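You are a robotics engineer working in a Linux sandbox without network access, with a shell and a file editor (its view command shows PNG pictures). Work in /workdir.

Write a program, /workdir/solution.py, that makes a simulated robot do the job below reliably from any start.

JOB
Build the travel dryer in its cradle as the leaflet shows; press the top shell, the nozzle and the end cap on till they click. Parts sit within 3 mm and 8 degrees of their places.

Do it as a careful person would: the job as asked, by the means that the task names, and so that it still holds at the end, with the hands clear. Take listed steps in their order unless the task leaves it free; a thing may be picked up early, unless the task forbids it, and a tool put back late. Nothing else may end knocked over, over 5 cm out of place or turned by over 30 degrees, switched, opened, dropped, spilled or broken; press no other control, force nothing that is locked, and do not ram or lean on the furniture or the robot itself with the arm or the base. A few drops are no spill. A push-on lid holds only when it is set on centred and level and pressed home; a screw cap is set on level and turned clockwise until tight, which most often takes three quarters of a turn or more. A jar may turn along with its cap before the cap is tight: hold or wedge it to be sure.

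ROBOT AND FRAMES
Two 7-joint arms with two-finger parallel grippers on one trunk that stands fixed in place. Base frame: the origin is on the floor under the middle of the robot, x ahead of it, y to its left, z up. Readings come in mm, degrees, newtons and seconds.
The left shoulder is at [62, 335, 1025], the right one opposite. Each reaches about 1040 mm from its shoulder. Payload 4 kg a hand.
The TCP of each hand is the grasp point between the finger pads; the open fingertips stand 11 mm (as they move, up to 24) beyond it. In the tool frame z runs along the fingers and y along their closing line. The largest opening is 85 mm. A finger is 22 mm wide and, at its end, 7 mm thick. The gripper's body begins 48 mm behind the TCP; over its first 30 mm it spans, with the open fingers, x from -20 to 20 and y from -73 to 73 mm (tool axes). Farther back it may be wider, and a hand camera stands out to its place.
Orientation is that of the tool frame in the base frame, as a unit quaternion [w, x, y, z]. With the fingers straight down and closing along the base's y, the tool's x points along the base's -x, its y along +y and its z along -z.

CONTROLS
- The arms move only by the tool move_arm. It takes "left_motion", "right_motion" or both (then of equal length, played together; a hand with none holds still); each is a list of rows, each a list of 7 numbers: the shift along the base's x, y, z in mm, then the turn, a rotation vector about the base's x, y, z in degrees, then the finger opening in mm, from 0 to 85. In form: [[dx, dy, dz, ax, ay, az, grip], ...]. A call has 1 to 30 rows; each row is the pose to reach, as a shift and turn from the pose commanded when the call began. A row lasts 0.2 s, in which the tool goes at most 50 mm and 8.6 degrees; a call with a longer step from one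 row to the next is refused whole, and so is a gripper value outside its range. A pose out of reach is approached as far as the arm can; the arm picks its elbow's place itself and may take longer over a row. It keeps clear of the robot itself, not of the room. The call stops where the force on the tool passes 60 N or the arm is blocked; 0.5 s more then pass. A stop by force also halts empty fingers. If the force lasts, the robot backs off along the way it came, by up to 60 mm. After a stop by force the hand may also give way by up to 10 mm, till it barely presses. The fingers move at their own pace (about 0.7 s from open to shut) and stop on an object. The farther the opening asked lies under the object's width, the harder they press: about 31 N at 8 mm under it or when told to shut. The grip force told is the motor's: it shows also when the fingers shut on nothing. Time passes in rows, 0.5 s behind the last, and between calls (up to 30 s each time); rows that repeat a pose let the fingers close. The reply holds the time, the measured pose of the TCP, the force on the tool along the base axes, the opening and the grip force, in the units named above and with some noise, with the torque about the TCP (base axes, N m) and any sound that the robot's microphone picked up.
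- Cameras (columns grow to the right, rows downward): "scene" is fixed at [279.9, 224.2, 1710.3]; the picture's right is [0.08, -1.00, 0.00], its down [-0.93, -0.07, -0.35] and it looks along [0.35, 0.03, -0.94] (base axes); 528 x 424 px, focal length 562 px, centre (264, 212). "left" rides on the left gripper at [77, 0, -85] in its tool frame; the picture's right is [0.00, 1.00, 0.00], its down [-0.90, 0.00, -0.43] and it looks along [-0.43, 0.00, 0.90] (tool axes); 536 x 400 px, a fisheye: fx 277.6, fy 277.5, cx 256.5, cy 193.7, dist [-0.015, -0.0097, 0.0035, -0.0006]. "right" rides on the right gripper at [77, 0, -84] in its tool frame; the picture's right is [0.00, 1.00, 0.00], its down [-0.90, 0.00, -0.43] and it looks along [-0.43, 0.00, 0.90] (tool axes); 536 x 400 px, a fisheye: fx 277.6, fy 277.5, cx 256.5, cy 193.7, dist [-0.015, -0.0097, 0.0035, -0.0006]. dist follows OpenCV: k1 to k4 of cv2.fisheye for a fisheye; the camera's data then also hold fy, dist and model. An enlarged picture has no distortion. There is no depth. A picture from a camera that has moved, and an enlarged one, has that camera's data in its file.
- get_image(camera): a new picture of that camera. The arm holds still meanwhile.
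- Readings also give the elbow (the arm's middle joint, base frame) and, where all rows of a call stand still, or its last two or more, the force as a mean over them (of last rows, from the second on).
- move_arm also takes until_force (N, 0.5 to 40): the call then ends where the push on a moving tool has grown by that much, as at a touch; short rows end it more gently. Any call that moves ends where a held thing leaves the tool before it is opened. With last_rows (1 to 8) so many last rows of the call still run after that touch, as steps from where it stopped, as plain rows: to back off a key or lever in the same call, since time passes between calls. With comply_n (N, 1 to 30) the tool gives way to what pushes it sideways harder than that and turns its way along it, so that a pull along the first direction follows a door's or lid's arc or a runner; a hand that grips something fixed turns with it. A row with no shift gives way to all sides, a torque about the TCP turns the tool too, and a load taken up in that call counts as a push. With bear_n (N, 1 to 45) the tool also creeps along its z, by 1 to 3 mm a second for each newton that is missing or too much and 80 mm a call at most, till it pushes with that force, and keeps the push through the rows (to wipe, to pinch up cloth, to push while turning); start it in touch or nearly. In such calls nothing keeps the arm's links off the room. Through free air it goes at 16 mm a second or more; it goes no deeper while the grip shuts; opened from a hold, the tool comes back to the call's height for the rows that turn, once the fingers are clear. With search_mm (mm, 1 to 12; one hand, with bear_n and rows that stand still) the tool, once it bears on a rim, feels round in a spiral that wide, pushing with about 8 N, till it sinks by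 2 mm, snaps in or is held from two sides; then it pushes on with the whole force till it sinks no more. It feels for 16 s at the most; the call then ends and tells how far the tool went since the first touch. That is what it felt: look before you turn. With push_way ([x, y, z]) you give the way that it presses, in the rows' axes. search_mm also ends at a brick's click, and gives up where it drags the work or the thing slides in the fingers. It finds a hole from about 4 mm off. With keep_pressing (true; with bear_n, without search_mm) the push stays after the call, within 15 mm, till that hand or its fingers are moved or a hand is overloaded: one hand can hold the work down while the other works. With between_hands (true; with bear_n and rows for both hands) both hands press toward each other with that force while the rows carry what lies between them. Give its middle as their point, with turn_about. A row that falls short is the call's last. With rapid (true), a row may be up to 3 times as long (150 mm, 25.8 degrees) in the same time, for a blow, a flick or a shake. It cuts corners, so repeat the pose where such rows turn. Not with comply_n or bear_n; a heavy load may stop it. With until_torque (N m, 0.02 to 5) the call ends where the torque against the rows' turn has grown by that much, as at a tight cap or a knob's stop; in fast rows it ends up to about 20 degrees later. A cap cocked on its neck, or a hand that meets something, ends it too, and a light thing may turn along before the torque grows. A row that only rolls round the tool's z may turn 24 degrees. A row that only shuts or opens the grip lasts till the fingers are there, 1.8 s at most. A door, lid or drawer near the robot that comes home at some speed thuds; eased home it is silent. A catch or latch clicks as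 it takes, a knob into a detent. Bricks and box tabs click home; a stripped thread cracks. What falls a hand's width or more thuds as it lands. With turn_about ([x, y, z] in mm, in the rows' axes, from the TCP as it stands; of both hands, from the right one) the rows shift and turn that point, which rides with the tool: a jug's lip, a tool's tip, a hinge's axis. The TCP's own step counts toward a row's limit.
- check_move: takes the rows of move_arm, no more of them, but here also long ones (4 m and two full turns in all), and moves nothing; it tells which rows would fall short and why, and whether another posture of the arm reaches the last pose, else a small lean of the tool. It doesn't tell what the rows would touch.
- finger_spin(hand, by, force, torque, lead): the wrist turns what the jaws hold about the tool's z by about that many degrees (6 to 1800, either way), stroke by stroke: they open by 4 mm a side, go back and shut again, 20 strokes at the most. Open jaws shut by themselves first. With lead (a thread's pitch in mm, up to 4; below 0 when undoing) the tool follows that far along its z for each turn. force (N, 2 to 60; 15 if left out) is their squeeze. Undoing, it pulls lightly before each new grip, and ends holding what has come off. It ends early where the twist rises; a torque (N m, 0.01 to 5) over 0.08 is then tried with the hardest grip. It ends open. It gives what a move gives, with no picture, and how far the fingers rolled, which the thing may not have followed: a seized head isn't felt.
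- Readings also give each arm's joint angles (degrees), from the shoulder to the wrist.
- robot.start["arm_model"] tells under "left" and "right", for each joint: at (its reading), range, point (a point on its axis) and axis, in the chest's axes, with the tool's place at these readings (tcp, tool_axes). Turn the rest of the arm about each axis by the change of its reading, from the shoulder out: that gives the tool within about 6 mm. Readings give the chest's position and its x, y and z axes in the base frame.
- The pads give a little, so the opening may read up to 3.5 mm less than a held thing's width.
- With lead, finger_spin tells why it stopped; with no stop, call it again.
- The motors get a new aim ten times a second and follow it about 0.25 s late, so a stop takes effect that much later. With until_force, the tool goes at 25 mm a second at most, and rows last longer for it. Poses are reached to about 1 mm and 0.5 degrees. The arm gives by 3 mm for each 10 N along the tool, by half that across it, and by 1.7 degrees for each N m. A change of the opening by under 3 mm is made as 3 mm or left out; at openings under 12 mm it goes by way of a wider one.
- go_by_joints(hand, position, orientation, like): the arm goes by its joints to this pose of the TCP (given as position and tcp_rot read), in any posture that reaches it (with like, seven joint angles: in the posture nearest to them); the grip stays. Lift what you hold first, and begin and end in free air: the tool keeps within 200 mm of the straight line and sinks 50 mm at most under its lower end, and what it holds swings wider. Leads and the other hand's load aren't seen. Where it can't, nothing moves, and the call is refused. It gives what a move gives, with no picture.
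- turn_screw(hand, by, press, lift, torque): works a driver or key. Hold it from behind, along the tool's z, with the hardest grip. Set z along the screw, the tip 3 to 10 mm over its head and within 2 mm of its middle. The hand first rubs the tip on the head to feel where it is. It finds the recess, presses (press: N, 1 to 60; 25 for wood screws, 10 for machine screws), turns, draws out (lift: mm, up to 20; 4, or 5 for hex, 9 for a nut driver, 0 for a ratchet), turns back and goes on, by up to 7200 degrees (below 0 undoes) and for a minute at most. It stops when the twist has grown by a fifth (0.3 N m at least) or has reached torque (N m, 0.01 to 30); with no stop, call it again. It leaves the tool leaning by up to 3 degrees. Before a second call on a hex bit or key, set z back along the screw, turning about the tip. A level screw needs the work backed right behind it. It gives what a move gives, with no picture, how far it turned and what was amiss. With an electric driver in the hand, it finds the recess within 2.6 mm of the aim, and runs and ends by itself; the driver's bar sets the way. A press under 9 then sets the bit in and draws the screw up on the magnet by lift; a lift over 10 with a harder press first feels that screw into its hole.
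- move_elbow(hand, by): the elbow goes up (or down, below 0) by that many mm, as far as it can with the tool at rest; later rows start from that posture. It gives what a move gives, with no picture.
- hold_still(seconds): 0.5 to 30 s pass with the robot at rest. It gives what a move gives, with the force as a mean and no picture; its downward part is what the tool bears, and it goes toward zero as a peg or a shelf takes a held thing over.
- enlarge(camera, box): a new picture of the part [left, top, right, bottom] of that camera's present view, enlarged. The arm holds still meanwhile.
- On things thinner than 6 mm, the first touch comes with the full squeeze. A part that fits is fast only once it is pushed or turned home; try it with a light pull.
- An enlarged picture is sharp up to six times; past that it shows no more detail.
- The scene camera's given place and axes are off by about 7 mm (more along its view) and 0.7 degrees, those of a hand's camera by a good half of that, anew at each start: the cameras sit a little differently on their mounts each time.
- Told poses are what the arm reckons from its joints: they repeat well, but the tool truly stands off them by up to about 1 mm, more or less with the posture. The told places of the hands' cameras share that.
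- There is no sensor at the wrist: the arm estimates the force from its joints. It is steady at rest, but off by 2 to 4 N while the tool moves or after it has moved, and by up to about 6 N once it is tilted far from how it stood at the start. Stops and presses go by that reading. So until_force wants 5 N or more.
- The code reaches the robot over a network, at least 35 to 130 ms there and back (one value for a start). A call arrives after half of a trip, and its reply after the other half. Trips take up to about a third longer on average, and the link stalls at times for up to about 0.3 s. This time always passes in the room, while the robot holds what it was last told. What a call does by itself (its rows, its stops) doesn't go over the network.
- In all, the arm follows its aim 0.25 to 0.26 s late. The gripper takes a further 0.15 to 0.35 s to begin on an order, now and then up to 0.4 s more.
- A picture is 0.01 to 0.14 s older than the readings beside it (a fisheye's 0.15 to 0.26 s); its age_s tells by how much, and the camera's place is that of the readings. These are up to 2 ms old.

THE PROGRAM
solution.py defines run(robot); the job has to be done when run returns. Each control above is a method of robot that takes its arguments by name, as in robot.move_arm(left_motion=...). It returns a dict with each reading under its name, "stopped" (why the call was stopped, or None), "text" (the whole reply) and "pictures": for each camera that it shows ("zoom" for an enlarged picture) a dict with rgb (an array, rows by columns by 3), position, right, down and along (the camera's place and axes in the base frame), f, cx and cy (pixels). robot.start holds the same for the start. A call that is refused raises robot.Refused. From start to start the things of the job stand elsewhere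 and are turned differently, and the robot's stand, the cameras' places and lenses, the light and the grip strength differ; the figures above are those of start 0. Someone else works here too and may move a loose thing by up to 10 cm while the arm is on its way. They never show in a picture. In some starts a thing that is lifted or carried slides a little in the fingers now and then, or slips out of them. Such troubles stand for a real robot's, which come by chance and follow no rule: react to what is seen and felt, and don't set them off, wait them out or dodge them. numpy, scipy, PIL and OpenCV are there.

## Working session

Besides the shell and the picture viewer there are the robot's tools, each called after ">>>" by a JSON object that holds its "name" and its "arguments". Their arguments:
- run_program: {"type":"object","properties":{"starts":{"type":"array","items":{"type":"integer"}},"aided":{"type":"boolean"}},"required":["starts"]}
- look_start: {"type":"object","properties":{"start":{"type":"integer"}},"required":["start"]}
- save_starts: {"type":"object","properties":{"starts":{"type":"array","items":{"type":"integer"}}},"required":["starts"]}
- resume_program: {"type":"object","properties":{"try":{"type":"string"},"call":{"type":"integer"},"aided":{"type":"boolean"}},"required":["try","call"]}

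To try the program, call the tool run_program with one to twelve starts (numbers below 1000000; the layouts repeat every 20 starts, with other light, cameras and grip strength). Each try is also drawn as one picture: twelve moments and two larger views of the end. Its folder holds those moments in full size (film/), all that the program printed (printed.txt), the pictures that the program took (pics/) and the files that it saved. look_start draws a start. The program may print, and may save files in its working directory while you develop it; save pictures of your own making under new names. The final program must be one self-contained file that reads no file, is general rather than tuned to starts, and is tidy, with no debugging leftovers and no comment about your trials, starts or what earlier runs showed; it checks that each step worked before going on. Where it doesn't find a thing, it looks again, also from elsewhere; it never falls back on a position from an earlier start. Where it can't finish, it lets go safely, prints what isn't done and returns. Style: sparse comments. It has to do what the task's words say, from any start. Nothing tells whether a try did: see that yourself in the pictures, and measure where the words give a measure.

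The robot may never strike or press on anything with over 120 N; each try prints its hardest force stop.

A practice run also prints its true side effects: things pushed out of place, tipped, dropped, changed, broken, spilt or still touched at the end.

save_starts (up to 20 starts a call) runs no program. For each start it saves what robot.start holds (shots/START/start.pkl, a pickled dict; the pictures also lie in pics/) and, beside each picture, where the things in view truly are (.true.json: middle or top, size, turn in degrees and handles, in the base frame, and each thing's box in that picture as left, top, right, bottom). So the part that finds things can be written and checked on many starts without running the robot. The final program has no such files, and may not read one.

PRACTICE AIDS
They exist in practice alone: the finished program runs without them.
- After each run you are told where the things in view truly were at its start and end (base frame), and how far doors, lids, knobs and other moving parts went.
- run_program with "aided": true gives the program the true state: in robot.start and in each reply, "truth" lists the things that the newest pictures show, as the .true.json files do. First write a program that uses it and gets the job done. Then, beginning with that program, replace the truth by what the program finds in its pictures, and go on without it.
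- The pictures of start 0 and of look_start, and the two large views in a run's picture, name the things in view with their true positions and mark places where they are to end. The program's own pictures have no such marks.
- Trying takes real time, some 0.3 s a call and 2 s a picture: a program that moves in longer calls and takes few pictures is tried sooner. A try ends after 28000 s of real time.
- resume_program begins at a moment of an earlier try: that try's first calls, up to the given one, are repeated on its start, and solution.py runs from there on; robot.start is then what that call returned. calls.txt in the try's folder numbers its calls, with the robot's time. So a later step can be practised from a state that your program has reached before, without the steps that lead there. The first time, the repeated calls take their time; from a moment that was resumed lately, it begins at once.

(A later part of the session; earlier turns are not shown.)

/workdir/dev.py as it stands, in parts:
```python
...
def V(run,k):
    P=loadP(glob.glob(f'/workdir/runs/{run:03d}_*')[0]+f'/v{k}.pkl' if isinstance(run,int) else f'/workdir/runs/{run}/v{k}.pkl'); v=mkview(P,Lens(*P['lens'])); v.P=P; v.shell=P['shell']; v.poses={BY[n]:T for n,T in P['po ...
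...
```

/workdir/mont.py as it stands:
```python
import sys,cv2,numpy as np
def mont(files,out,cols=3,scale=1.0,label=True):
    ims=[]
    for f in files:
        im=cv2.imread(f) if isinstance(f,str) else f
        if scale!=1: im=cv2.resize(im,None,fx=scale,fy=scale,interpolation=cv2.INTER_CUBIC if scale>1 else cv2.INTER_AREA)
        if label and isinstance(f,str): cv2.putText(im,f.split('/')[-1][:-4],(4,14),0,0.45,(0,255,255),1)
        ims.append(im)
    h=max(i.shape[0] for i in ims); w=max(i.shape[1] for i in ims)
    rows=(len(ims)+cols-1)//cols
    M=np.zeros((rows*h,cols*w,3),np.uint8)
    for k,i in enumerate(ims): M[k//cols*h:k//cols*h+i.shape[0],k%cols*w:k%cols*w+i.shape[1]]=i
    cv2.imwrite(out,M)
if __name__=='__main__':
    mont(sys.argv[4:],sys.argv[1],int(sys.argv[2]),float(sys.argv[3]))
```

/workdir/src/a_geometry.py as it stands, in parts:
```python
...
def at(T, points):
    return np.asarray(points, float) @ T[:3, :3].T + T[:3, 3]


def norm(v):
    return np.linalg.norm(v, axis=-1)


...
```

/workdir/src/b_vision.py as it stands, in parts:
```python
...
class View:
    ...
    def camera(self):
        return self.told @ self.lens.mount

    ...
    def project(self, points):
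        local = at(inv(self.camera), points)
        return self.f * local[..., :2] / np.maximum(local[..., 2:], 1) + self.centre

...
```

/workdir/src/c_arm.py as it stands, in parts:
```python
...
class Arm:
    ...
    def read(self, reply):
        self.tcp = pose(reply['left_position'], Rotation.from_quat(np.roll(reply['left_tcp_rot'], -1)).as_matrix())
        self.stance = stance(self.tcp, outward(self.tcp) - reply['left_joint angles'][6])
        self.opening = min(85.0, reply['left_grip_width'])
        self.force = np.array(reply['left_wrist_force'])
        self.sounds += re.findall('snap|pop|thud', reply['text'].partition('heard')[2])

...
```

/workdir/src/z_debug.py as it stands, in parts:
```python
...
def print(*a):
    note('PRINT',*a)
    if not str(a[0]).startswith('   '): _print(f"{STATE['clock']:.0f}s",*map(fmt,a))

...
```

```bash
cd /workdir && cat src/e_job.py src/z_debug.py build.py dev.py
```

```text
# ---------------------------------------------------------------- the bench

class Bench:
    """What is known of the things on the table, and the looks that keep it up to date."""

    def __init__(self, arm):
        self.arm, self.shell, self.poses, self.homes, self.leads, self.views = arm, None, {}, {}, [], []

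    def seat(self, part):
        return self.shell @ pose(part.seat)

    def things(self, *but):
        fixed = [] if BOTTOM in but else [(BOTTOM.shape, self.shell), (CRADLE, self.shell)]
        return fixed + [(part.shape, T) for part, T in self.poses.items() if part not in but]

    def obstacles(self, *but):
        return self.things(*but) + [(SURROUNDINGS, self.shell)]

    def on_table(self, place):
        x, y, _ = at(inv(self.shell), place)
        return -230 < x < 110 and -460 < y < 290

    def seated(self, part, mm=2.5, degrees=6.5):
        return part in self.poses and part.same(self.poses[part], self.seat(part), mm, degrees)

    def find_shell(self):
        for y in 300, 420, 180, 60:
            view = self.arm.look(np.array([680, y, TABLE]), 220, 250)
            colours = view.sample(view.rgb, corners(range(560, 820, 8), range(y - 200, y + 200, 8), [TABLE])[None])[0]
            bluish = colours[colours[:, 2] > 0.95 * colours[:, 0]]
            if len(bluish) < 100:
                continue
            self.arm.lens.mat = np.median(bluish, 0)
            if calibrate(view) < 0.6:
                continue
            for seen in sightings([view], BOTTOM, lambda place: 560 < place[0] < 840, [], BOTTOM.downs)[:2]:
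                close = self.arm.look(at(seen.pose, [-45, 0, 0]), 125, 115)
                sure, _, self.shell = confirm([close], BOTTOM, seen.pose, [])
                note('shell', seen.sure, sure, self.shell) #D
                if sure > 0.5:
                    self.views = [view]
                    return
        raise Mishap('the bottom shell is not to be seen in its cradle')

    def refit_shell(self, view, *more):
        """Follows the shell, which has a little play in its cradle; seated parts go with it."""
        T, share = fit(BOTTOM.shape, self.shell, [view], [1.5, 1.5, 0, 0, 0, 0.7], 2, [*self.things(BOTTOM), *more])
        note('refit', share, T) #D
        if share > 0.4:
            T = pose((T + self.shell)[:3, 3] / 2, rot(Z * (yaw_of(T) + yaw_of(self.shell)) / 2))
            self.poses |= {part: T @ inv(self.shell) @ U for part, U in self.poses.items() if self.seated(part)}
            self.shell = T

    def survey(self, heading=0, thorough=False):
        """Looks over the table for all the parts that aren't seated."""
        places = [(-100, 180), (-100, -230)] + [(-40, -60), (-20, 150)] * thorough
        self.views = self.views[:not thorough] + [
            self.arm.look(at(self.shell, [x, y, TABLE - self.shell[2, 3]]), 220, 175, heading) for x, y in places]
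        loose = [part for part in (TOP, SCREEN, CAPACITOR, HEATER, NOZZLE, MOTOR, BUTTON, CAP, INLET, SWITCH, GRILLE)
                 if not self.seated(part)]
        others, self.leads = self.things(*loose), []
        for part in loose:
            found = sightings(self.views, part, self.on_table, others, part.downs[:None if thorough else 1])
            others += [(part.shape, seen.pose) for seen in found[:1] if seen.sure > 0.7]
            self.leads += found
            self.poses.pop(part, None)
        for seen in agreed(self.leads):
            self.poses[seen.part] = seen.pose
            note(seen.part, 'survey', seen.sure, seen.pose) #D

    def identify(self, views, part, place, within, downs):
        """Updates the part's pose if the views show it near a place."""
        expected = [T for T in [self.poses.get(part)] if T is not None and norm(T[:2, 3] - place[:2]) < within]
        found = sightings(views, part, lambda p: norm(p[:2] - place[:2]) < within, self.things(part), downs, expected)
        note(part, 'identify', [s.sure for s in found[:3]], found[0].pose if found else None) #D
        if found and found[0].sure > (0.38 if expected and part.same(found[0].pose, expected[0], 7, 12) else 0.52):
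            self.poses[part] = found[0].pose
            return True
        return False

    def examine(self, part, place):
        """Looks closely from two sides for the part, in whatever way it lies."""
        place = np.array([*place[:2], TABLE + 25])
        views = [self.arm.look(place, 110 + 30 * part.big, 40 + 0.55 * part.size, heading) for heading in (-65, 65)]
        return self.identify(views, part, place, 25 + 0.4 * part.size, part.downs)

    def search(self, part, near):
        """Finds a part that isn't where it was thought to be."""
        self.poses.pop(part, None)
        tried = []
        for heading in None, 0, 75, -75:
            if heading is None:
                view = self.arm.look(np.array([*near[:2], TABLE]), 190, 170)
                leads = sightings([view], part, self.on_table, self.things(), part.downs)
            else:
                self.survey(heading, True)
                leads = [seen for seen in self.leads if seen.part is part]
            for place in [at(seen.pose, part.middle) for seen in leads[:3] if seen.sure > 0.3]:
                if all(norm(place - other) > 15 for other in tried):
                    tried.append(place)
                    if self.examine(part, place):
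                        return
            self.poses.pop(part, None)
        raise LookupError(f'the {part.name} is nowhere to be seen')

    def spots(self, part):
        """Free places on the mat, well within reach, the nearest to the part first."""
        places = at(self.shell, corners(range(-170, 60, 15), range(-240, 230, 15), [TABLE - self.shell[2, 3]]))
        places = places[norm((places - SHOULDER)[:, :2]) < 690]
        ring = np.array([R @ X * r for R in map(rot, np.outer(range(0, 360, 30), Z)) for r in (0.3, 0.6)]) * part.size
        points = places[:, None] + ring
        mat = np.max([view.sample(view.stuff['mat'], points) * view.inside(view.project(points)) for view in self.views], 0)
        free = places[part.big | ((mat > 0.5).mean(1) > 0.95)]
        free = [p for p in free if clearance(p + ring + 10 * Z, self.things(part)) > 8]
        return sorted(free, key=lambda p: norm(p - self.poses[part][:3, 3]))[:40:2]


# ---------------------------------------------------------------- the job

# Offsets at which a part is offered to its place, till it goes in.
TRIES = [(0, 0), (-1, 0), (0, 1.2), (0, -1.2), (1, 0), (-1.2, 1.2), (-1.2, -1.2), (1.2, 1.2), (1.2, -1.2),
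         (-2.2, 0), (0, 2.4), (0, -2.4), (2.2, 0)]


class Job:
    def __init__(self, robot):
        self.arm = Arm(robot)
        self.bench = Bench(self.arm)
        self.done, self.taken_from = [], None

    def plan(self, part):
        bench, arm = self.bench, self.arm
        T, seat, things = bench.poses[part], bench.seat(part), bench.obstacles(part)
        direct = seating_plans(part, T, seat, things)
        direct.sort(key=lambda found: found[0] + abs(stance(found[1].start @ found[1].grasp.hand)[3] - arm.stance[3]) / 300)
        note(part, 'plans', [found[0] for found in direct[:4]]) #D

        def candidates():
            yield from (plan for _, plan in direct[:4])
            yield from itertools.islice(moving_plans(part, T, seat, things, bench.spots(part), bench.homes.get(part)), 8)

        for plan in candidates():
            take, put = (U @ plan.grasp.hand for U in (plan.start, seat if plan.end is None else plan.end))
            if arm.can_follow([backed(take, STANDOFF), take, shifted(take, 50 * Z), shifted(put, 40 * Z), put]):
                note(part, 'take', stance(take), 'put', stance(put), plan.grasp.width, plan.end is None) #D
                return plan
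        raise Mishap('the hand has no way to take it')

    def approach(self, part):
        """Brings the open hand over the part, and sees that it is still there. Returns the plan."""
        bench, arm = self.bench, self.arm
        plan = self.plan(part)
        for _ in range(3):
            arm.grip = min(85, plan.grasp.width + PLAY)
            arm.travel(backed(plan.start @ plan.grasp.hand, STANDOFF))
            place = at(plan.start, part.middle)
            view = arm.view(place, 25 + 0.55 * part.size)
            if not bench.identify([view], part, place, 15 + 0.3 * part.size, part.downs[:1]):
                if not bench.examine(part, place):
                    bench.search(part, place)
            elif part.racked and part.upright(bench.poses[part]):
                bench.homes.setdefault(part, bench.poses[part])
            plan = self.plan(part)
            left = inv(arm.tcp) @ backed(plan.start @ plan.grasp.hand, STANDOFF)
            if norm(left[:3, 3]) < 25 and norm(rotvec(left)) < 25:
                return plan
        raise Mishap('its pose is not clear')

    def take(self, part, plan):
        """Grips the part. Returns its pose in the tool frame."""
        arm, width, hand = self.arm, plan.grasp.width, plan.start @ plan.grasp.hand
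        arm.grip = min(85, width + PLAY)
        arm.go_exactly(backed(hand, 35))
        if arm.touch(hand, 7) > 3:
            raise Mishap('the fingers met something on their way down')
        self.taken_from = part, plan.start, arm.tcp
        arm.set_grip(width - 9)
        note(part, 'grip', arm.opening, (inv(hand) @ arm.tcp)[:3, 3]) #D
        if abs(arm.opening - width) > 2.5:
            arm.set_grip(width + PLAY)
            self.taken_from = None
            raise Mishap('the grip has the wrong width')
        del self.bench.poses[part]
        held = inv(plan.grasp.hand)
        held[[0, 2], 3] = (inv(arm.tcp) @ plan.start)[[0, 2], 3]
        seen, _ = self.in_hand(part, held, [1, 0.5, 0, 0, 0.3, 0])
        held[0, 3] += np.clip(seen[0, 3] - held[0, 3], -1.5, 1.5) / 2
        return held

    def in_hand(self, part, held, freedom, view=None):
        arm = self.arm
        view = view or arm.view(at(arm.tcp @ held, part.middle), 20 + 0.55 * part.size)
        others = self.bench.things() + [RACKS] * part.racked
        T, share = fit(part.shape, arm.tcp @ held, [view], freedom, 1.5 * max(freedom[:3]), others, arm.tcp[:3, :3])
        note(part, 'in hand', share, (inv(arm.tcp) @ T - held)[:3, 3], rotvec(inv(arm.tcp) @ T @ inv(held)), T) #D
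        return inv(arm.tcp) @ T, share

    def carry(self, part, held, T):
        """Carries the part to T."""
        arm, hand = self.arm, T @ inv(held)
        points = np.vstack([hand_points(round(arm.opening)), at(held, part.cloud)])
        arm.travel(hand, carrying_height(arm.tcp, hand, points, self.bench.obstacles()), 30)

    def let_go(self):
        arm = self.arm
        arm.set_grip(max(15, arm.opening + 7))
        self.taken_from = None
        arm.go(backed(arm.tcp, 50), 25)

    def put_down(self, part, held, T):
        self.carry(part, held, shifted(T, 14 * Z))
        self.arm.go_exactly(shifted(T, 14 * Z) @ inv(held))
        self.arm.touch(shifted(T, -4 * Z) @ inv(held))
        self.let_go()
        self.bench.poses[part] = T

    def hover(self, part, held, offset):
        """Holds the part off its seat, measures both anew, and returns its pose in the tool frame."""
        bench, arm = self.bench, self.arm
        self.carry(part, held, bench.seat(part) @ pose(offset))
        view = arm.view(at(bench.shell, 0.5 * np.array(part.seat) + [-20, 0, 10]), 95)
        now, share = self.in_hand(part, held, [2, 0.3, 0, 0, 2, 0], view)
        if part in INNARDS:
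            bench.refit_shell(view, (part.shape, arm.tcp @ now))
        return held

    def insert(self, part, held):
        bench, arm = self.bench, self.arm
        held = self.hover(part, held, Z * (10 - part.points[:, 2].min() + 20 * (part is TOP)))
        hand = bench.seat(part) @ inv(held)
        tries = []
        for dx, dy in TRIES:
            aim = shifted(hand, [dx, dy, -0.5])
            arm.go_exactly(shifted(aim, Z * (max(tries)[0] + 4 if tries else 15)))
            tries.append((arm.touch(aim), dx, dy))
            note(part, 'short', tries[-1], (arm.tcp - hand)[:3, 3], arm.force) #D
            if tries[-1][0] < 2.6:
                break
            arm.go(shifted(arm.tcp, 4 * Z))
        else:
            short, dx, dy = min(tries)
            aim = shifted(hand, [dx, dy, -0.5])
            arm.go_exactly(shifted(aim, 18 * Z))
            if short > 8:
                raise Mishap('it does not go into its place')
            arm.touch(aim, 10)
        self.let_go()
        bench.poses[part] = bench.seat(part)

    def check(self, part):
        """Looks whether the part sits in its place."""
        bench, arm = self.bench, self.arm
        view = arm.view(at(bench.shell, 0.5 * np.array(part.seat) + [-20, 0, 10]), 95)
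        if part in INNARDS:
            bench.refit_shell(view)
        others = bench.things(part, *INNARDS * (part is TOP))
        T, share = fit(part.shape, bench.seat(part), [view], [1, 1, 3, 3, 3, 3], 2.5, others)
        good, _ = rate(view, part, T, others, share)
        note(part, 'check', good, share, (inv(bench.seat(part)) @ T)[:3, 3], rotvec(inv(bench.seat(part)) @ T), T) #D
        bench.poses[part] = T
        if good < 0.25 or not bench.seated(part, 3 + 3 * (part is TOP), 8):
            raise Mishap('it does not sit in its place')
        if part is not TOP:
            bench.poses[part] = bench.seat(part)

    def press_top(self):
        arm = self.arm
        hand = self.bench.shell @ hand_pose(np.r_[0, 8, 29.9 + fingertip(0), 0, O])
        arm.grip = 0
        arm.travel(shifted(hand, 12 * Z))
        arm.touch(shifted(hand, -3 * Z))
        arm.sounds.clear()
        for force in 28, 38:
            arm.play([np.zeros(6)] * 10, bear_n=force)
            if 'snap' in arm.sounds:
                break
        note('pressed', force, (arm.tcp - hand)[:3, 3], arm.sounds) #D
        arm.go(shifted(hand, 45 * Z), 15)
        if 'snap' not in arm.sounds:
            raise Mishap('it does not click')
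        self.bench.poses[TOP] = self.bench.shell

    def ease_off(self, way):
        for _ in range(3):
            if -self.arm.force @ way > 3:
                self.arm.play([np.r_[0.85 * (self.arm.force @ way) * way, O]] * 2)

    def push_on(self, part, held):
        """Slides the nozzle or the end cap onto the barrel till it clicks."""
        bench, arm = self.bench, self.arm
        side = np.sign(part.seat[1])
        held = self.hover(part, held, 24 * side * Y)
        seat, way = bench.seat(part), -side * bench.shell[:3, 1]

        def gap():
            return (seat - arm.tcp @ held)[:3, 3] @ way

        for dx, dz in (0, 0), (0, 1.3), (0, -1.3), (1.3, 0), (-1.3, 0), (1.2, 1.8), (-1.2, 1.8), (1.2, -1.8), (-1.2, -1.8):
            hand = seat @ pose([dx, 0, dz]) @ inv(held)
            arm.go(shifted(hand, -18 * way))
            arm.go(shifted(hand, -17 * way))
            arm.go(shifted(hand, -5 * way), 3, np.inf)
            note(part, 'enter', dx, dz, gap(), arm.force) #D
            if gap() < 9.8:
                break
            self.ease_off(way)
        else:
            arm.go(shifted(hand, -24 * way))
            raise Mishap('it does not go onto the barrel')
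        # The dryer gives way in its cradle, so the piece has to turn with it to come home square.
        turn, turns = (0.6 * Z if part is NOZZLE else -0.6 * bench.shell[:3, 0]), 0
        arm.sounds.clear()
        for step in range(22):
            push = -arm.force @ way
            turning = (push > 5 or part is CAP) and turns < 6
            turns += turning
            wiggle = rot(way * 90 * step) @ Z * 1.5 * (push > 21)
            arm.play([np.r_[way * (4 if push < 21 else 0), turn * turning + wiggle]])
            note(part, 'push', gap(), arm.force, rotvec(arm.tcp @ inv(hand)), arm.sounds) #D
            if 'snap' in arm.sounds:
                break
        self.ease_off(way)
        if arm.sounds[-1:] != ['snap']:
            for _ in range(12):
                if gap() < 22:
                    arm.play([np.r_[-4 * way, O]])
            raise Mishap('it does not click')
        self.let_go()
        bench.poses[part] = seat
        if 'pop' in arm.sounds:
            raise Mishap('it came off again')

    def recover(self):
        """Puts back what the hand still holds, and brings the hand clear."""
        arm = self.arm
        if self.taken_from is not None and arm.opening > arm.grip + 3:
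            part, self.bench.poses[part], hand = self.taken_from
            arm.travel(shifted(hand, 12 * Z), TABLE + 125, 30)
            arm.touch(hand)
            self.let_go()
        self.taken_from = None
        arm.go(backed(arm.tcp, 20), 25)
        arm.go(lifted(arm.tcp, TABLE + 125), 25)

    def install(self, part):
        bench, lost = self.bench, self.bench.shell[:3, 3]
        for _ in range(8):
            try:
                if part not in bench.poses:
                    bench.search(part, lost)
                plan = self.approach(part)
                held = self.take(part, plan)
                if plan.end is not None:
                    self.put_down(part, held, plan.end)
                    continue
                if part in (NOZZLE, CAP):
                    self.push_on(part, held)
                else:
                    self.insert(part, held)
                self.check(part)
                if part is TOP:
                    self.press_top()
                return
            except Mishap as mishap:
                print(f'{part.name}: {mishap}; trying again')
                lost = self.arm.tcp[:3, 3]
                self.recover()
        raise LookupError(f'the {part.name} would not go in')

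    def run(self):
        self.arm.park_other()
        self.bench.find_shell()
        self.bench.survey()
        for part in PARTS:
            self.install(part)
            self.done.append(part)


def run(robot):
    job = Job(robot)
    try:
        job.run()
    except (Mishap, LookupError, robot.Refused) as reason:
        print(f'Giving up: {reason}. Not done:', ', '.join(part.name for part in PARTS if part not in job.done))
    job.recover()

import pickle, time, os
cv2.setNumThreads(1)
STATE={'n':0,'clock':0,'truth':{}}
LOG=open('log.txt','w',buffering=1)
def fmt(a):
    if isinstance(a,Part): return a.name
    if isinstance(a,np.ndarray) and a.shape==(4,4): return 'T'+fmt(a[:3,3])+fmt(rotvec(a))
    if isinstance(a,(np.ndarray,list,tuple)): return '['+' '.join(fmt(x) for x in a)+']'
    if isinstance(a,(float,np.floating)): return f'{a:.2f}' if abs(a)<1 else f'{a:.1f}'
    return str(a)
def note(*a):
    LOG.write(f"{STATE['clock']:.0f}s c{getattr(STATE['job'].arm.robot,'n',0) if 'job' in STATE and hasattr(STATE['job'],'arm') else 0} p{STATE['n']} "+' '.join(map(fmt,a))+'\n')
def trace(arm,rows,options,reply):
    STATE['clock']=reply['clock']
    if reply['stopped'] and 'until_force' not in options or 'heard' in reply['text'] or 'search_mm' in options:
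        note('  !',reply['stopped'],reply['text'].partition('heard')[2][:40],arm.stance[:4],arm.opening, reply['text'][-250:].replace('\n',' ') if 'search_mm' in options else '')
def keep(arm,reply):
    STATE['n']+=1
    P=dict(reply['pictures']['zoom']); P['tool']=(arm.tcp[:3,3],arm.tcp[:3,:3]); P['w']=arm.opening; P['truth']=reply.get('truth'); P['lens']=(arm.lens.mount,arm.lens.mat)
    b=STATE['job'].bench; P['shell']=b.shell; P['poses']={p.name:T for p,T in b.poses.items()}
    P['rgb']=cv2.imencode('.png',P['rgb'])[1]
    pickle.dump(P,open(f"v{STATE['n']}.pkl",'wb'))
_init=Job.__init__
def init(self,robot):
    STATE['job']=self; _init(self,robot)
Job.__init__=init
_print=print
def print(*a):
    note('PRINT',*a)
    if not str(a[0]).startswith('   '): _print(f"{STATE['clock']:.0f}s",*map(fmt,a))

class Counting:
    def __init__(s,r): s._r=r; s.start=r.start; s.Refused=r.Refused; s.n=0
    def __getattr__(s,k):
        def f(**kw):
            out=getattr(s._r,k)(**kw); s.n+=1
            if out.get('truth'): STATE['truth'].update({t['name']:t for t in out['truth']})
            return out
        return f
_run=run
def run(robot): _run(Counting(robot))
def truth(job,*names):
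    r=job.arm.robot.get_image(camera='scene')
    return ' | '.join(f"{t['name'][:6]} {[int(x) for x in t['centre']]} {int(t['yaw'])} {t['tilt']}" for t in r['truth'] if any(n in t['name'] for n in names))
def resumed(robot,run,k):
    P=pickle.load(open(f'/workdir/runs/{run}/v{k}.pkl','rb')); S=pickle.load(open(f"/workdir/shots/{int(run.split('start')[1])%20}/start.pkl",'rb'))
    robot=Counting(robot); now=robot.start if 'left_position' in robot.start else robot.hold_still(seconds=.5); robot.start=S
    job=Job(robot); job.arm.read(now); job.arm.lens=Lens(*P['lens']); BY={p.name:p for p in PARTS}; job.arm.sounds.clear()
    job.bench.shell=P['shell']; job.bench.poses={BY[n]:T for n,T in P['poses'].items()}; job.arm.grip=job.arm.opening
    return job
import sys,glob
dev=len(sys.argv)>1
s=''.join(open(f).read() for f in sorted(glob.glob('/workdir/src/[a-e]_*.py')))
if dev:
    s+=open('/workdir/src/z_debug.py').read()
    for x in sys.argv[2:]: s+=open(x).read()
else: s=''.join(l for l in s.splitlines(True) if not l.rstrip().endswith('#D'))
compile(s,'solution.py','exec'); open('/workdir/solution.py','w').write(s); print(s.count('\n'),'lines')
import glob,pickle,os
for f in sorted(glob.glob('/workdir/src/[a-e]_*.py')): exec(compile(open(f).read(),f,'exec'))
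from mont import mont
np.set_printoptions(precision=2,suppress=True,linewidth=200)
BY={p.name:p for p in PARTS+[BOTTOM]}; SHAPES={k:p.shape for k,p in BY.items()}
NAME={'slim nozzle':'nozzle'}
def loadP(path):
    P=pickle.load(open(path,'rb'))
    if isinstance(P,dict) and 'lens' in P: P['rgb']=cv2.imdecode(P['rgb'],1)
    return P
def V(run,k):
    P=loadP(glob.glob(f'/workdir/runs/{run:03d}_*')[0]+f'/v{k}.pkl' if isinstance(run,int) else f'/workdir/runs/{run}/v{k}.pkl'); v=mkview(P,Lens(*P['lens'])); v.P=P; v.shell=P['shell']; v.poses={BY[n]:T for n,T in P['poses'].items()}; return v
def note(*a): pass
def mkview(P,mount):
    return View(P,pose(*P['tool']),min(85,P['w']),mount)
def mount0(P):
    C=np.stack([P[k] for k in('right','down','along')],1); return pose(C.T@(P['position']-P['tool'][0]))
def draw(view,shape,T,others=(),im=None,up=1,crop=False):
    if im is None:
        im=(255*(view.rgb[...,::-1]/255)**.7).astype(np.uint8); im=cv2.resize(im,None,fx=up,fy=up,interpolation=cv2.INTER_CUBIC)
    p,al,ac,tr,st=view.edges(shape,T,others); ol=tr>.5
    uv=(view.project(p)+.5)*up-.5
    for q,o in zip(uv,ol): cv2.circle(im,(int(q[0]*16),int(q[1]*16)),14,(0,255,0) if o else (255,0,255),-1,cv2.LINE_AA,4)
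    if crop and len(uv):
        c=(uv.min(0)+uv.max(0))/2; r=np.ptp(uv,axis=0).max()*.62; im=cv2.resize(cv2.getRectSubPix(im,(int(2*r),int(2*r)),tuple(c.tolist())),(crop,crop),interpolation=cv2.INTER_AREA)
    return im
def truth_pose(t):
    n=NAME.get(t['name'],t['name']); c=np.array(t['centre']); y=t['yaw']
    if n=='bottom shell': return pose(c+[53,0,14.6])
    R=rot(Z*{'heater':y+180,'fan motor':y+112.5}.get(n,0 if n in('nozzle','end cap','mouth grille','intake screen') else y+90))
    P=np.vstack([s.points for s in SHAPES[n]]); return pose(c-R@((P.min(0)+P.max(0))/2),R)

def lens0(P):
    L=Lens(mount0(P)); v=mkview(P,L)
    g=np.stack(np.meshgrid(np.arange(560,820,4.),np.arange(100,500,4.),[740.],indexing='ij'),-1)[:,:,0]
    c=v.sample(v.rgb,g).reshape(-1,3); L.mat=np.median(c[c[:,2]>c[:,0]*.95],0); return L
def cal(n):
    M,m,T=pickle.load(open(f'runs/021_start{n}/cal.pk','rb')); return Lens(M,m),T
def lens3():
    Ps=[loadP(f) for f in sorted(glob.glob('/workdir/runs/005_start3/f*.pkl'))]
    m=np.mean([mount0(P)[:3,3] for P in Ps],0); x=loadP('/workdir/runs/005_start3/cal.pk')
    L=Lens(pose(m)@pose(x[3:6],rot(x[:3]))); L.mat=np.array([113.,128,130]); return L
```

```bash
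cd /workdir && ls runs/026_start0 | head -8; ls runs/026_start0 | wc -l; grep -n -E "capacitor|PRINT|cord inlet" runs/026_start0/log.txt | cut -c1-220 | head -90
```

```text
calls.txt
film
film.png
log.txt
pics
printed.txt
solution.py
v1.pkl
88
2:21s c10 p4 capacitor survey 0.83 T[570.2 272.0 750.5][0.00 -0.00 56.1]
10:21s c10 p4 cord inlet survey 0.65 T[804.8 296.9 750.5][0.00 -0.00 130.1]
69:172s c119 p22 PRINT    check: left hand would fall short: row 8, 9 (row 8: joint 7 at its end (1 is at the shoulder); short by 7.0 mm and 59.0 degrees; another posture of the arm reaches the last pose)
93:234s c165 p30 cord inlet plans []
94:234s c166 p30 cord inlet take [808.0 299.6 772.7 -139.9 4.8 -5.7 0.00] put [727.7 191.0 772.7 -150.0 3.7 -6.5 0.00] 16 False
95:242s c170 p31 cord inlet identify [0.84 0.61 0.50] T[803.5 296.6 750.5][0.00 0.00 129.5]
96:242s c170 p31 cord inlet plans []
97:242s c171 p31 cord inlet take [806.5 299.1 775.0 -140.5 4.8 -5.8 0.00] put [727.4 190.9 775.0 -150.0 3.7 -6.5 0.00] 16 False
98:248s c174 p31 cord inlet grip 16.0 [-0.18 0.04 -0.22]
99:248s c175 p32 cord inlet in hand 0.88 [0.59 0.38 0.00] [0.00 0.23 -0.00] T[802.9 296.5 750.4][-0.04 0.13 129.6]
100:262s c185 p32 cord inlet plans [0.66 1.9 2.3]
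101:262s c186 p32 PRINT    check: left hand would fall short: row 4, 5, 6, 7, 8, 9 (row 4: joint 7 at its end (1 is at the shoulder); short by 2.0 mm and 77.0 degrees; another posture of the arm reaches the last pose)
102:262s c187 p32 PRINT    check: left hand would fall short: row 4, 5, 6, 7, 8, 9, 10 (row 4: joint 7 at its end (1 is at the shoulder); short by 1.0 mm and 82.0 degrees; another posture of the arm reaches the last pose
103:262s c188 p32 PRINT    check: left hand would fall short: row 4, 5, 6, 7, 8, 9, 10 (row 4: joint 7 at its end (1 is at the shoulder); short by 1.0 mm and 73.0 degrees; another posture of the arm reaches the last pose
104:262s c189 p32 cord inlet take [724.1 188.9 768.6 -60.0 0.00 -0.00 0.00] put [724.1 188.9 768.6 -60.0 0.00 -0.00 0.00] 24 False
105:269s c193 p33 cord inlet identify [0.77 0.55 0.52] T[724.8 188.8 750.5][-0.00 0.00 119.9]
106:269s c193 p33 cord inlet plans [0.66 1.9 2.2]
107:269s c194 p33 cord inlet take [724.8 188.8 776.6 119.9 -0.00 -0.00 0.00] put [618.4 307.6 810.5 0.18 0.00 -0.00 0.00] 24 True
108:278s c199 p34 cord inlet identify [0.90 0.57 0.52] T[724.3 190.1 750.5][-0.00 0.00 119.2]
109:278s c199 p34 cord inlet plans [0.66 1.9 2.8]
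110:278s c200 p34 cord inlet take [724.3 190.1 776.6 119.2 -0.00 -0.00 0.00] put [618.4 307.6 810.5 0.18 0.00 -0.00 0.00] 24 True
111:285s c203 p34 cord inlet grip 24.0 [-0.59 -0.25 0.54]
112:285s c204 p35 cord inlet in hand 0.90 [-0.54 0.31 0.00] [0.00 0.00 -0.00] T[724.7 189.8 750.5][-0.14 -0.28 119.2]
113:292s c208 p36 cord inlet in hand 0.77 [-0.58 -0.10 0.00] [-0.00 -2.0 -0.00] T[617.5 307.8 804.8][-0.00 2.0 0.11]
115:296s c212 p36 cord inlet short [0.60 0 0] [0.48 -0.10 0.10] [1.6 0.10 0.50]
117:299s c215 p37 cord inlet check 0.68 0.84 [1.4 -0.56 2.4] [-0.98 0.67 0.82] T[619.8 307.3 786.8][-0.98 0.67 0.99]
118:299s c215 p37 capacitor plans [0.32 0.58 1.5 1.5]
119:299s c216 p37 capacitor take [570.2 272.0 776.7 56.1 0.00 -0.00 0.00] put [642.7 308.0 810.6 0.17 0.00 -0.00 0.00] 22 True
120:304s c220 p38 capacitor identify [0.93 0.46] T[569.1 271.2 750.5][-0.00 -0.00 56.6]
121:304s c220 p38 capacitor plans [0.32 0.58 1.5 1.5]
122:304s c221 p38 capacitor take [569.1 271.2 776.7 56.6 -0.00 -0.00 0.00] put [642.7 308.0 810.6 0.17 0.00 -0.00 0.00] 22 True
123:310s c224 p38 capacitor grip 22.0 [-0.15 0.73 -0.25]
124:310s c225 p39 capacitor in hand 0.91 [-0.18 0.36 0.00] [-0.00 -0.11 0.00] T[569.8 270.5 750.5][0.07 0.10 56.6]
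125:316s c229 p40 capacitor in hand 0.73 [-0.19 0.04 -0.00] [0.00 0.15 -0.00] T[642.3 307.9 804.6][-0.23 -0.15 0.00]
127:321s c233 p40 capacitor short [0.70 0 0] [-0.32 0.06 0.20] [0.50 0.60 0.30]
129:324s c236 p41 capacitor check 0.91 0.91 [1.1 0.33 5.1] [2.3 0.27 -0.03] T[643.8 308.2 789.5][2.3 0.27 0.15]
130:324s c236 p41 PRINT capacitor: it does not sit in its place; trying again
131:326s c238 p41 capacitor plans [0.25 1.2 1.3]
132:326s c239 p41 capacitor take [643.9 307.2 815.7 0.15 2.3 0.28 -0.00] put [642.6 307.9 810.6 0.18 0.00 -0.00 0.00] 22 True
133:327s c241 p42 capacitor identify [0.87] T[644.5 307.8 789.5][2.3 0.26 -0.62]
134:327s c241 p42 capacitor plans [0.25 1.2 1.3]
135:327s c242 p42 capacitor take [644.6 306.7 815.7 -0.62 2.3 0.24 -0.00] put [642.6 307.9 810.6 0.18 0.00 -0.00 0.00] 22 True
136:333s c245 p42 capacitor grip 22.0 [0.19 -0.21 -0.49]
137:333s c246 p43 capacitor in hand 0.94 [0.95 -0.81 0.00] [-0.00 0.05 0.00] T[645.5 308.7 789.5][2.1 0.30 -1.0]
138:337s c250 p44 capacitor in hand 0.65 [0.75 -0.09 -0.00] [-0.00 1.7 0.00] T[642.7 307.8 804.6][-0.11 -1.4 0.35]
140:342s c254 p44 capacitor short [14.1 0 0] [0.50 0.21 13.6] [0.30 0.30 -1.8]
141:345s c257 p44 capacitor short [14.1 -1 0] [-1.0 0.11 13.6] [-0.50 0.80 -0.90]
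142:350s c262 p44 capacitor short [14.2 0 1.2] [0.60 1.1 13.7] [0.60 0.50 -0.80]
143:356s c267 p44 capacitor short [14.1 0 -1.2] [0.70 -1.6 13.6] [1.3 0.40 0.30]
144:359s c270 p44 capacitor short [5.4 1 0] [2.1 -0.19 4.9] [2.4 1.3 0.30]
145:363s c273 p44 capacitor short [8.4 -1.2 1.2] [-0.10 0.91 7.9] [2.8 0.50 -0.30]
146:369s c278 p44 capacitor short [6.2 -1.2 -1.2] [0.10 -0.79 5.7] [1.7 1.1 -1.8]
147:374s c283 p44 capacitor short [14.4 1.2 1.2] [1.6 1.8 13.9] [-1.0 0.10 2.1]
148:379s c287 p44 capacitor short [6.8 1.2 -1.2] [1.6 -0.19 6.3] [2.9 0.10 -1.6]
149:384s c291 p44 capacitor short [6.5 -2.2 0] [-1.3 0.11 6.0] [1.4 0.50 0.80]
150:390s c296 p44 capacitor short [13.9 0 2.4] [0.60 2.0 13.4] [-1.7 0.30 1.1]
151:395s c301 p44 capacitor short [13.7 0 -2.4] [0.30 -1.9 13.2] [0.50 0.00 2.0]
152:401s c306 p44 capacitor short [5.5 2.2 0] [2.7 0.01 5.0] [-1.4 1.6 0.10]
154:411s c315 p45 capacitor check 0.78 0.78 [1.8 -0.11 5.5] [-0.05 -0.62 0.60] T[644.3 307.6 789.9][-0.05 -0.62 0.76]
155:411s c315 p45 PRINT capacitor: it does not sit in its place; trying again
156:414s c317 p45 capacitor plans [0.08 1.2 1.3]
157:414s c318 p45 capacitor take [644.1 307.6 816.1 0.76 -0.05 -0.62 0.00] put [642.6 307.7 810.6 0.16 0.00 -0.00 0.00] 22 True
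158:415s c320 p46 capacitor identify [0.84] T[644.4 307.7 789.9][-0.05 -0.62 0.24]
159:415s c320 p46 capacitor plans [0.08 1.2 1.3]
160:415s c321 p46 capacitor take [644.1 307.7 816.1 0.24 -0.05 -0.62 0.00] put [642.6 307.7 810.6 0.16 0.00 -0.00 0.00] 22 True
161:423s c326 p46 capacitor grip 22.0 [-0.17 0.11 -0.20]
162:423s c327 p47 capacitor in hand 0.95 [1.1 0.79 0.00] [0.00 -0.01 0.00] T[645.4 306.9 789.9][0.23 -0.56 0.46]
163:426s c330 p48 capacitor in hand 0.80 [-0.18 -0.06 0.00] [0.00 -5.0 -0.00] T[642.5 307.4 805.7][0.21 4.7 0.47]
165:428s c332 p48 capacitor short [14.4 0 0] [0.45 0.57 13.9] [-1.3 -0.20 -1.6]
166:432s c336 p48 capacitor short [14.5 -1 0] [-0.25 0.17 14.0] [-0.40 -0.60 -0.10]
167:438s c341 p48 capacitor short [14.4 0 1.2] [0.75 1.6 13.9] [-0.60 1.6 0.00]
168:443s c345 p48 capacitor short [14.5 0 -1.2] [-0.15 -1.2 14.0] [-0.70 0.40 -1.0]
169:448s c350 p48 capacitor short [6.0 1 0] [2.8 -0.63 5.5] [1.8 0.10 -0.50]
170:454s c355 p48 capacitor short [7.9 -1.2 1.2] [1.2 0.97 7.4] [4.3 1.4 -0.60]
171:460s c360 p48 capacitor short [13.7 -1.2 -1.2] [-1.5 -1.5 13.2] [1.2 2.3 -1.1]
172:464s c364 p48 capacitor short [6.8 1.2 1.2] [2.0 0.77 6.3] [3.4 -0.80 -0.90]
173:470s c369 p48 capacitor short [6.1 1.2 -1.2] [1.9 -0.83 5.6] [1.2 -0.70 -2.0]
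174:476s c374 p48 capacitor short [6.9 -2.2 0] [-1.9 -0.13 6.4] [1.3 -0.70 0.40]
175:480s c378 p48 capacitor short [14.3 0 2.4] [0.95 1.9 13.8] [1.2 -0.10 1.9]
176:484s c381 p48 capacitor short [6.2 0 -2.4] [1.2 -1.1 5.7] [0.80 1.3 -0.10]
177:490s c386 p48 capacitor short [5.8 2.2 0] [2.4 0.27 5.3] [-0.20 0.10 -2.3]
179:499s c394 p49 capacitor check 0.79 0.79 [0.89 0.08 3.7] [-0.32 -0.21 0.47] T[643.5 307.7 788.1][-0.32 -0.21 0.65]
180:499s c394 p49 PRINT capacitor: it does not sit in its place; trying again
181:502s c396 p49 capacitor plans [0.05 1.2 1.2]
182:502s c397 p49 capacitor take [643.4 307.8 814.4 0.65 -0.32 -0.21 0.00] put [642.6 307.6 810.6 0.18 0.00 -0.00 0.00] 22 True
183:503s c399 p50 capacitor identify [0.87] T[643.8 307.5 788.1][-0.32 -0.21 0.23]
184:503s c399 p50 capacitor plans [0.05 1.2 1.2]
185:503s c400 p50 capacitor take [643.7 307.6 814.4 0.23 -0.32 -0.21 0.00] put [642.6 307.6 810.6 0.18 0.00 -0.00 0.00] 22 True
186:511s c405 p50 capacitor grip 22.0 [-0.30 0.22 -0.01]
187:511s c406 p51 capacitor in hand 0.96 [0.85 -0.81 0.00] [-0.00 -0.02 0.00] T[644.6 308.2 788.1][-0.00 0.02 0.11]
```

```bash
cd /workdir && for s in 0 1 2 3 5 19; do echo == $s; grep -E "  !|PRINT" runs/026_start$s/log.txt | cut -c1-200; done
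```

```text
== 0
172s c119 p22 PRINT    check: left hand would fall short: row 8, 9 (row 8: joint 7 at its end (1 is at the shoulder); short by 7.0 mm and 59.0 degrees; another posture of the arm reaches the last pose
262s c186 p32 PRINT    check: left hand would fall short: row 4, 5, 6, 7, 8, 9 (row 4: joint 7 at its end (1 is at the shoulder); short by 2.0 mm and 77.0 degrees; another posture of the arm reaches t
262s c187 p32 PRINT    check: left hand would fall short: row 4, 5, 6, 7, 8, 9, 10 (row 4: joint 7 at its end (1 is at the shoulder); short by 1.0 mm and 82.0 degrees; another posture of the arm reach
262s c188 p32 PRINT    check: left hand would fall short: row 4, 5, 6, 7, 8, 9, 10 (row 4: joint 7 at its end (1 is at the shoulder); short by 1.0 mm and 73.0 degrees; another posture of the arm reach
324s c236 p41 PRINT capacitor: it does not sit in its place; trying again
411s c315 p45 PRINT capacitor: it does not sit in its place; trying again
499s c394 p49 PRINT capacitor: it does not sit in its place; trying again
628s c506 p57   ! None : snap [744.3 302.0 839.9 0.11] 0.00 
668s c537 p60   ! None : pop [744.5 214.7 801.0 -90.2] 52.4 
670s c539 p60   ! None : snap [745.7 220.5 802.2 -89.7] 52.4 
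674s c543 p61 PRINT nozzle: it does not sit in its place; trying again
699s c567 p64   ! None : snap [746.2 225.2 803.9 -87.9] 52.4 
735s c597 p68   ! None : snap, pop [743.7 366.7 799.5 90.5] 57.2 
743s c606 p68   ! None : pop, snap [744.1 393.8 799.3 90.0] 57.6 
743s c606 p68 PRINT end cap: it does not click; trying again
802s c663 p71 PRINT end cap: it does not click; trying again
841s c699 p74   ! None : snap, pop [743.8 366.4 799.5 90.6] 57.2 
846s c705 p74   ! None : snap [743.0 370.9 799.3 90.8] 56.8 
849s c708 p74   ! None : pop [743.0 395.6 799.6 90.2] 57.2 
849s c708 p74 PRINT end cap: it does not click; trying again
886s c740 p77   ! None : snap, pop [743.6 366.6 798.9 90.2] 56.4 
892s c746 p77   ! None : pop [743.0 388.4 800.3 90.4] 56.4 
894s c748 p77 PRINT end cap: it does not click; trying again
930s c779 p80   ! None : snap [743.6 366.6 798.9 90.2] 56.4 
== 1
99s c62 p14   ! stopped in row 10 (left hand): the held thing left the tool; the commanded pose is now the measured one  [750.6 316.7 862.3 7.5] 28.4 
99s c62 p14 PRINT heater: it slipped from the fingers; trying again
126s c81 p19   ! stopped in row 6 (left hand): the held thing left the tool; the commanded pose is now the measured one  [742.6 305.3 862.3 -65.6] 30.8 
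126s c81 p19 PRINT heater: it slipped from the fingers; trying again
355s c276 p52   ! None : snap [743.7 250.3 839.3 -0.11] 0.00 
382s c300 p55   ! None : snap [745.9 175.9 803.6 -87.7] 52.4 
418s c331 p59   ! None : snap [743.6 315.8 799.3 90.0] 57.3 
== 2
139s c89 p18   ! stopped in row 4 (left hand): the held thing left the tool; the commanded pose is now the measured one  [733.1 475.7 804.6 0.35] 28.3 
139s c89 p18 PRINT fan motor: it slipped from the fingers; trying again
179s c119 p25 PRINT fan motor: it does not sit in its place; trying again
358s c264 p39 PRINT    check: left hand would fall short: row 4, 5, 6, 7 (row 4: joint 7 at its end (1 is at the shoulder); short by 2.0 mm and 102.0 degrees; another posture of the arm reaches the la
358s c265 p39 PRINT    check: left hand would fall short: row 4, 5, 6, 7 (row 4: joint 7 at its end (1 is at the shoulder); short by 2.0 mm and 105.0 degrees; another posture of the arm reaches the la
452s c343 p52   ! None : snap [743.3 250.8 839.2 0.11] 0.00 
483s c368 p55   ! None : snap [746.6 175.8 804.4 -87.4] 52.5 
520s c398 p59   ! None : snap [743.6 316.0 798.8 90.5] 57.2 
== 3
292s c198 p30 PRINT switch block: the grip has the wrong width; trying again
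482s c351 p56   ! None : snap [743.8 301.2 839.7 -0.34] 0.00 
510s c377 p59   ! None : snap [747.1 226.2 804.5 -87.6] 52.5 
543s c406 p63   ! None : snap [743.9 366.2 799.3 90.4] 57.2 
== 5
189s c138 p25 PRINT    check: left hand would fall short: row 7, 8 (row 7: joint 7 at its end (1 is at the shoulder); short by 9.0 mm and 63.0 degrees; another posture of the arm reaches the last pose
364s c287 p39   ! stopped in row 5 (left hand): the held thing left the tool; the commanded pose is now the measured one  [612.4 227.1 847.1 24.1] 12.9 
364s c287 p39 PRINT capacitor: it slipped from the fingers; trying again
399s c315 p46 PRINT capacitor: it does not sit in its place; trying again
503s c411 p54   ! None : snap [742.9 400.3 839.2 -0.00] 0.00 
537s c441 p57   ! None : snap [746.7 326.8 805.8 -87.2] 52.5 
572s c472 p61   ! None : snap [743.0 466.2 799.9 90.3] 57.4 
== 19
283s c209 p39 PRINT capacitor: it does not sit in its place; trying again
371s c294 p43 PRINT capacitor: it does not sit in its place; trying again
464s c389 p47 PRINT capacitor: it does not sit in its place; trying again
550s c475 p51 PRINT capacitor: it does not sit in its place; trying again
623s c547 p54 PRINT capacitor: it does not go into its place; trying again
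630s c554 p54 PRINT Giving up: the hand fell short (out of reach). Not done: capacitor, top shell, nozzle, end cap
```

```bash
cd /workdir && cat mont.py; cat > q.py <<'E'
import sys
exec(open('dev.py').read())
run=sys.argv[1]; ks=[int(k) for k in sys.argv[2].split(',')]
ims=[]
for k in ks:
    v=V(run,k); im=(255*(v.rgb[...,::-1]/255)**.7).astype(np.uint8)
    if len(sys.argv)>3:
        c=np.array([float(x) for x in sys.argv[3].split(',')]); p=at(v.shell,c[:3]); q=v.project(p); r=int(c[3]*v.f/norm(p-v.camera[:3,3]))
        im=cv2.getRectSubPix(im,(2*r,2*r),tuple(q.tolist()))
    im=cv2.resize(im,(500,500*im.shape[0]//im.shape[1]),interpolation=cv2.INTER_CUBIC); cv2.putText(im,str(k),(5,20),0,.7,(0,255,0),2); ims.append(im)
    print(k,[(t['name'][:6],t['centre'],t['yaw'],t['tilt']) for t in (v.P['truth'] or []) if len(sys.argv)>4 and any(n in t['name'] for n in sys.argv[4].split(','))])
ims=[cv2.resize(i,(500,500)) for i in ims]
while len(ims)%3: ims.append(ims[0]*0)
cv2.imwrite('v/q.png',np.vstack([np.hstack(ims[i:i+3]) for i in range(0,len(ims),3)]))
E
python3 q.py 026_start0 36,37,40,41,45,49 -105,14,0,40 capa,inlet
```

```text
import sys,cv2,numpy as np
def mont(files,out,cols=3,scale=1.0,label=True):
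    ims=[]
    for f in files:
        im=cv2.imread(f) if isinstance(f,str) else f
        if scale!=1: im=cv2.resize(im,None,fx=scale,fy=scale,interpolation=cv2.INTER_CUBIC if scale>1 else cv2.INTER_AREA)
        if label and isinstance(f,str): cv2.putText(im,f.split('/')[-1][:-4],(4,14),0,0.45,(0,255,255),1)
        ims.append(im)
    h=max(i.shape[0] for i in ims); w=max(i.shape[1] for i in ims)
    rows=(len(ims)+cols-1)//cols
    M=np.zeros((rows*h,cols*w,3),np.uint8)
    for k,i in enumerate(ims): M[k//cols*h:k//cols*h+i.shape[0],k%cols*w:k%cols*w+i.shape[1]]=i
    cv2.imwrite(out,M)
if __name__=='__main__':
    mont(sys.argv[4:],sys.argv[1],int(sys.argv[2]),float(sys.argv[3]))
36 [('capaci', [568.0, 270.0, 750.0], -33.0, 0), ('cord i', [617.0, 307.0, 805.0], -89.0, 0)]
37 [('capaci', [568.0, 270.0, 750.0], -33.0, 0), ('cord i', [618.0, 307.0, 785.0], -89.0, 0)]
40 [('capaci', [642.0, 307.0, 805.0], -90.0, 1), ('cord i', [618.0, 307.0, 785.0], -89.0, 0)]
41 [('capaci', [641.0, 307.0, 785.0], -90.0, 0), ('cord i', [618.0, 306.0, 785.0], -89.0, 0)]
45 [('capaci', [641.0, 307.0, 785.0], -90.0, 0), ('cord i', [618.0, 307.0, 785.0], -90.0, 0)]
49 [('capaci', [641.0, 307.0, 785.0], -90.0, 0), ('cord i', [618.0, 307.0, 785.0], -90.0, 0)]
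```

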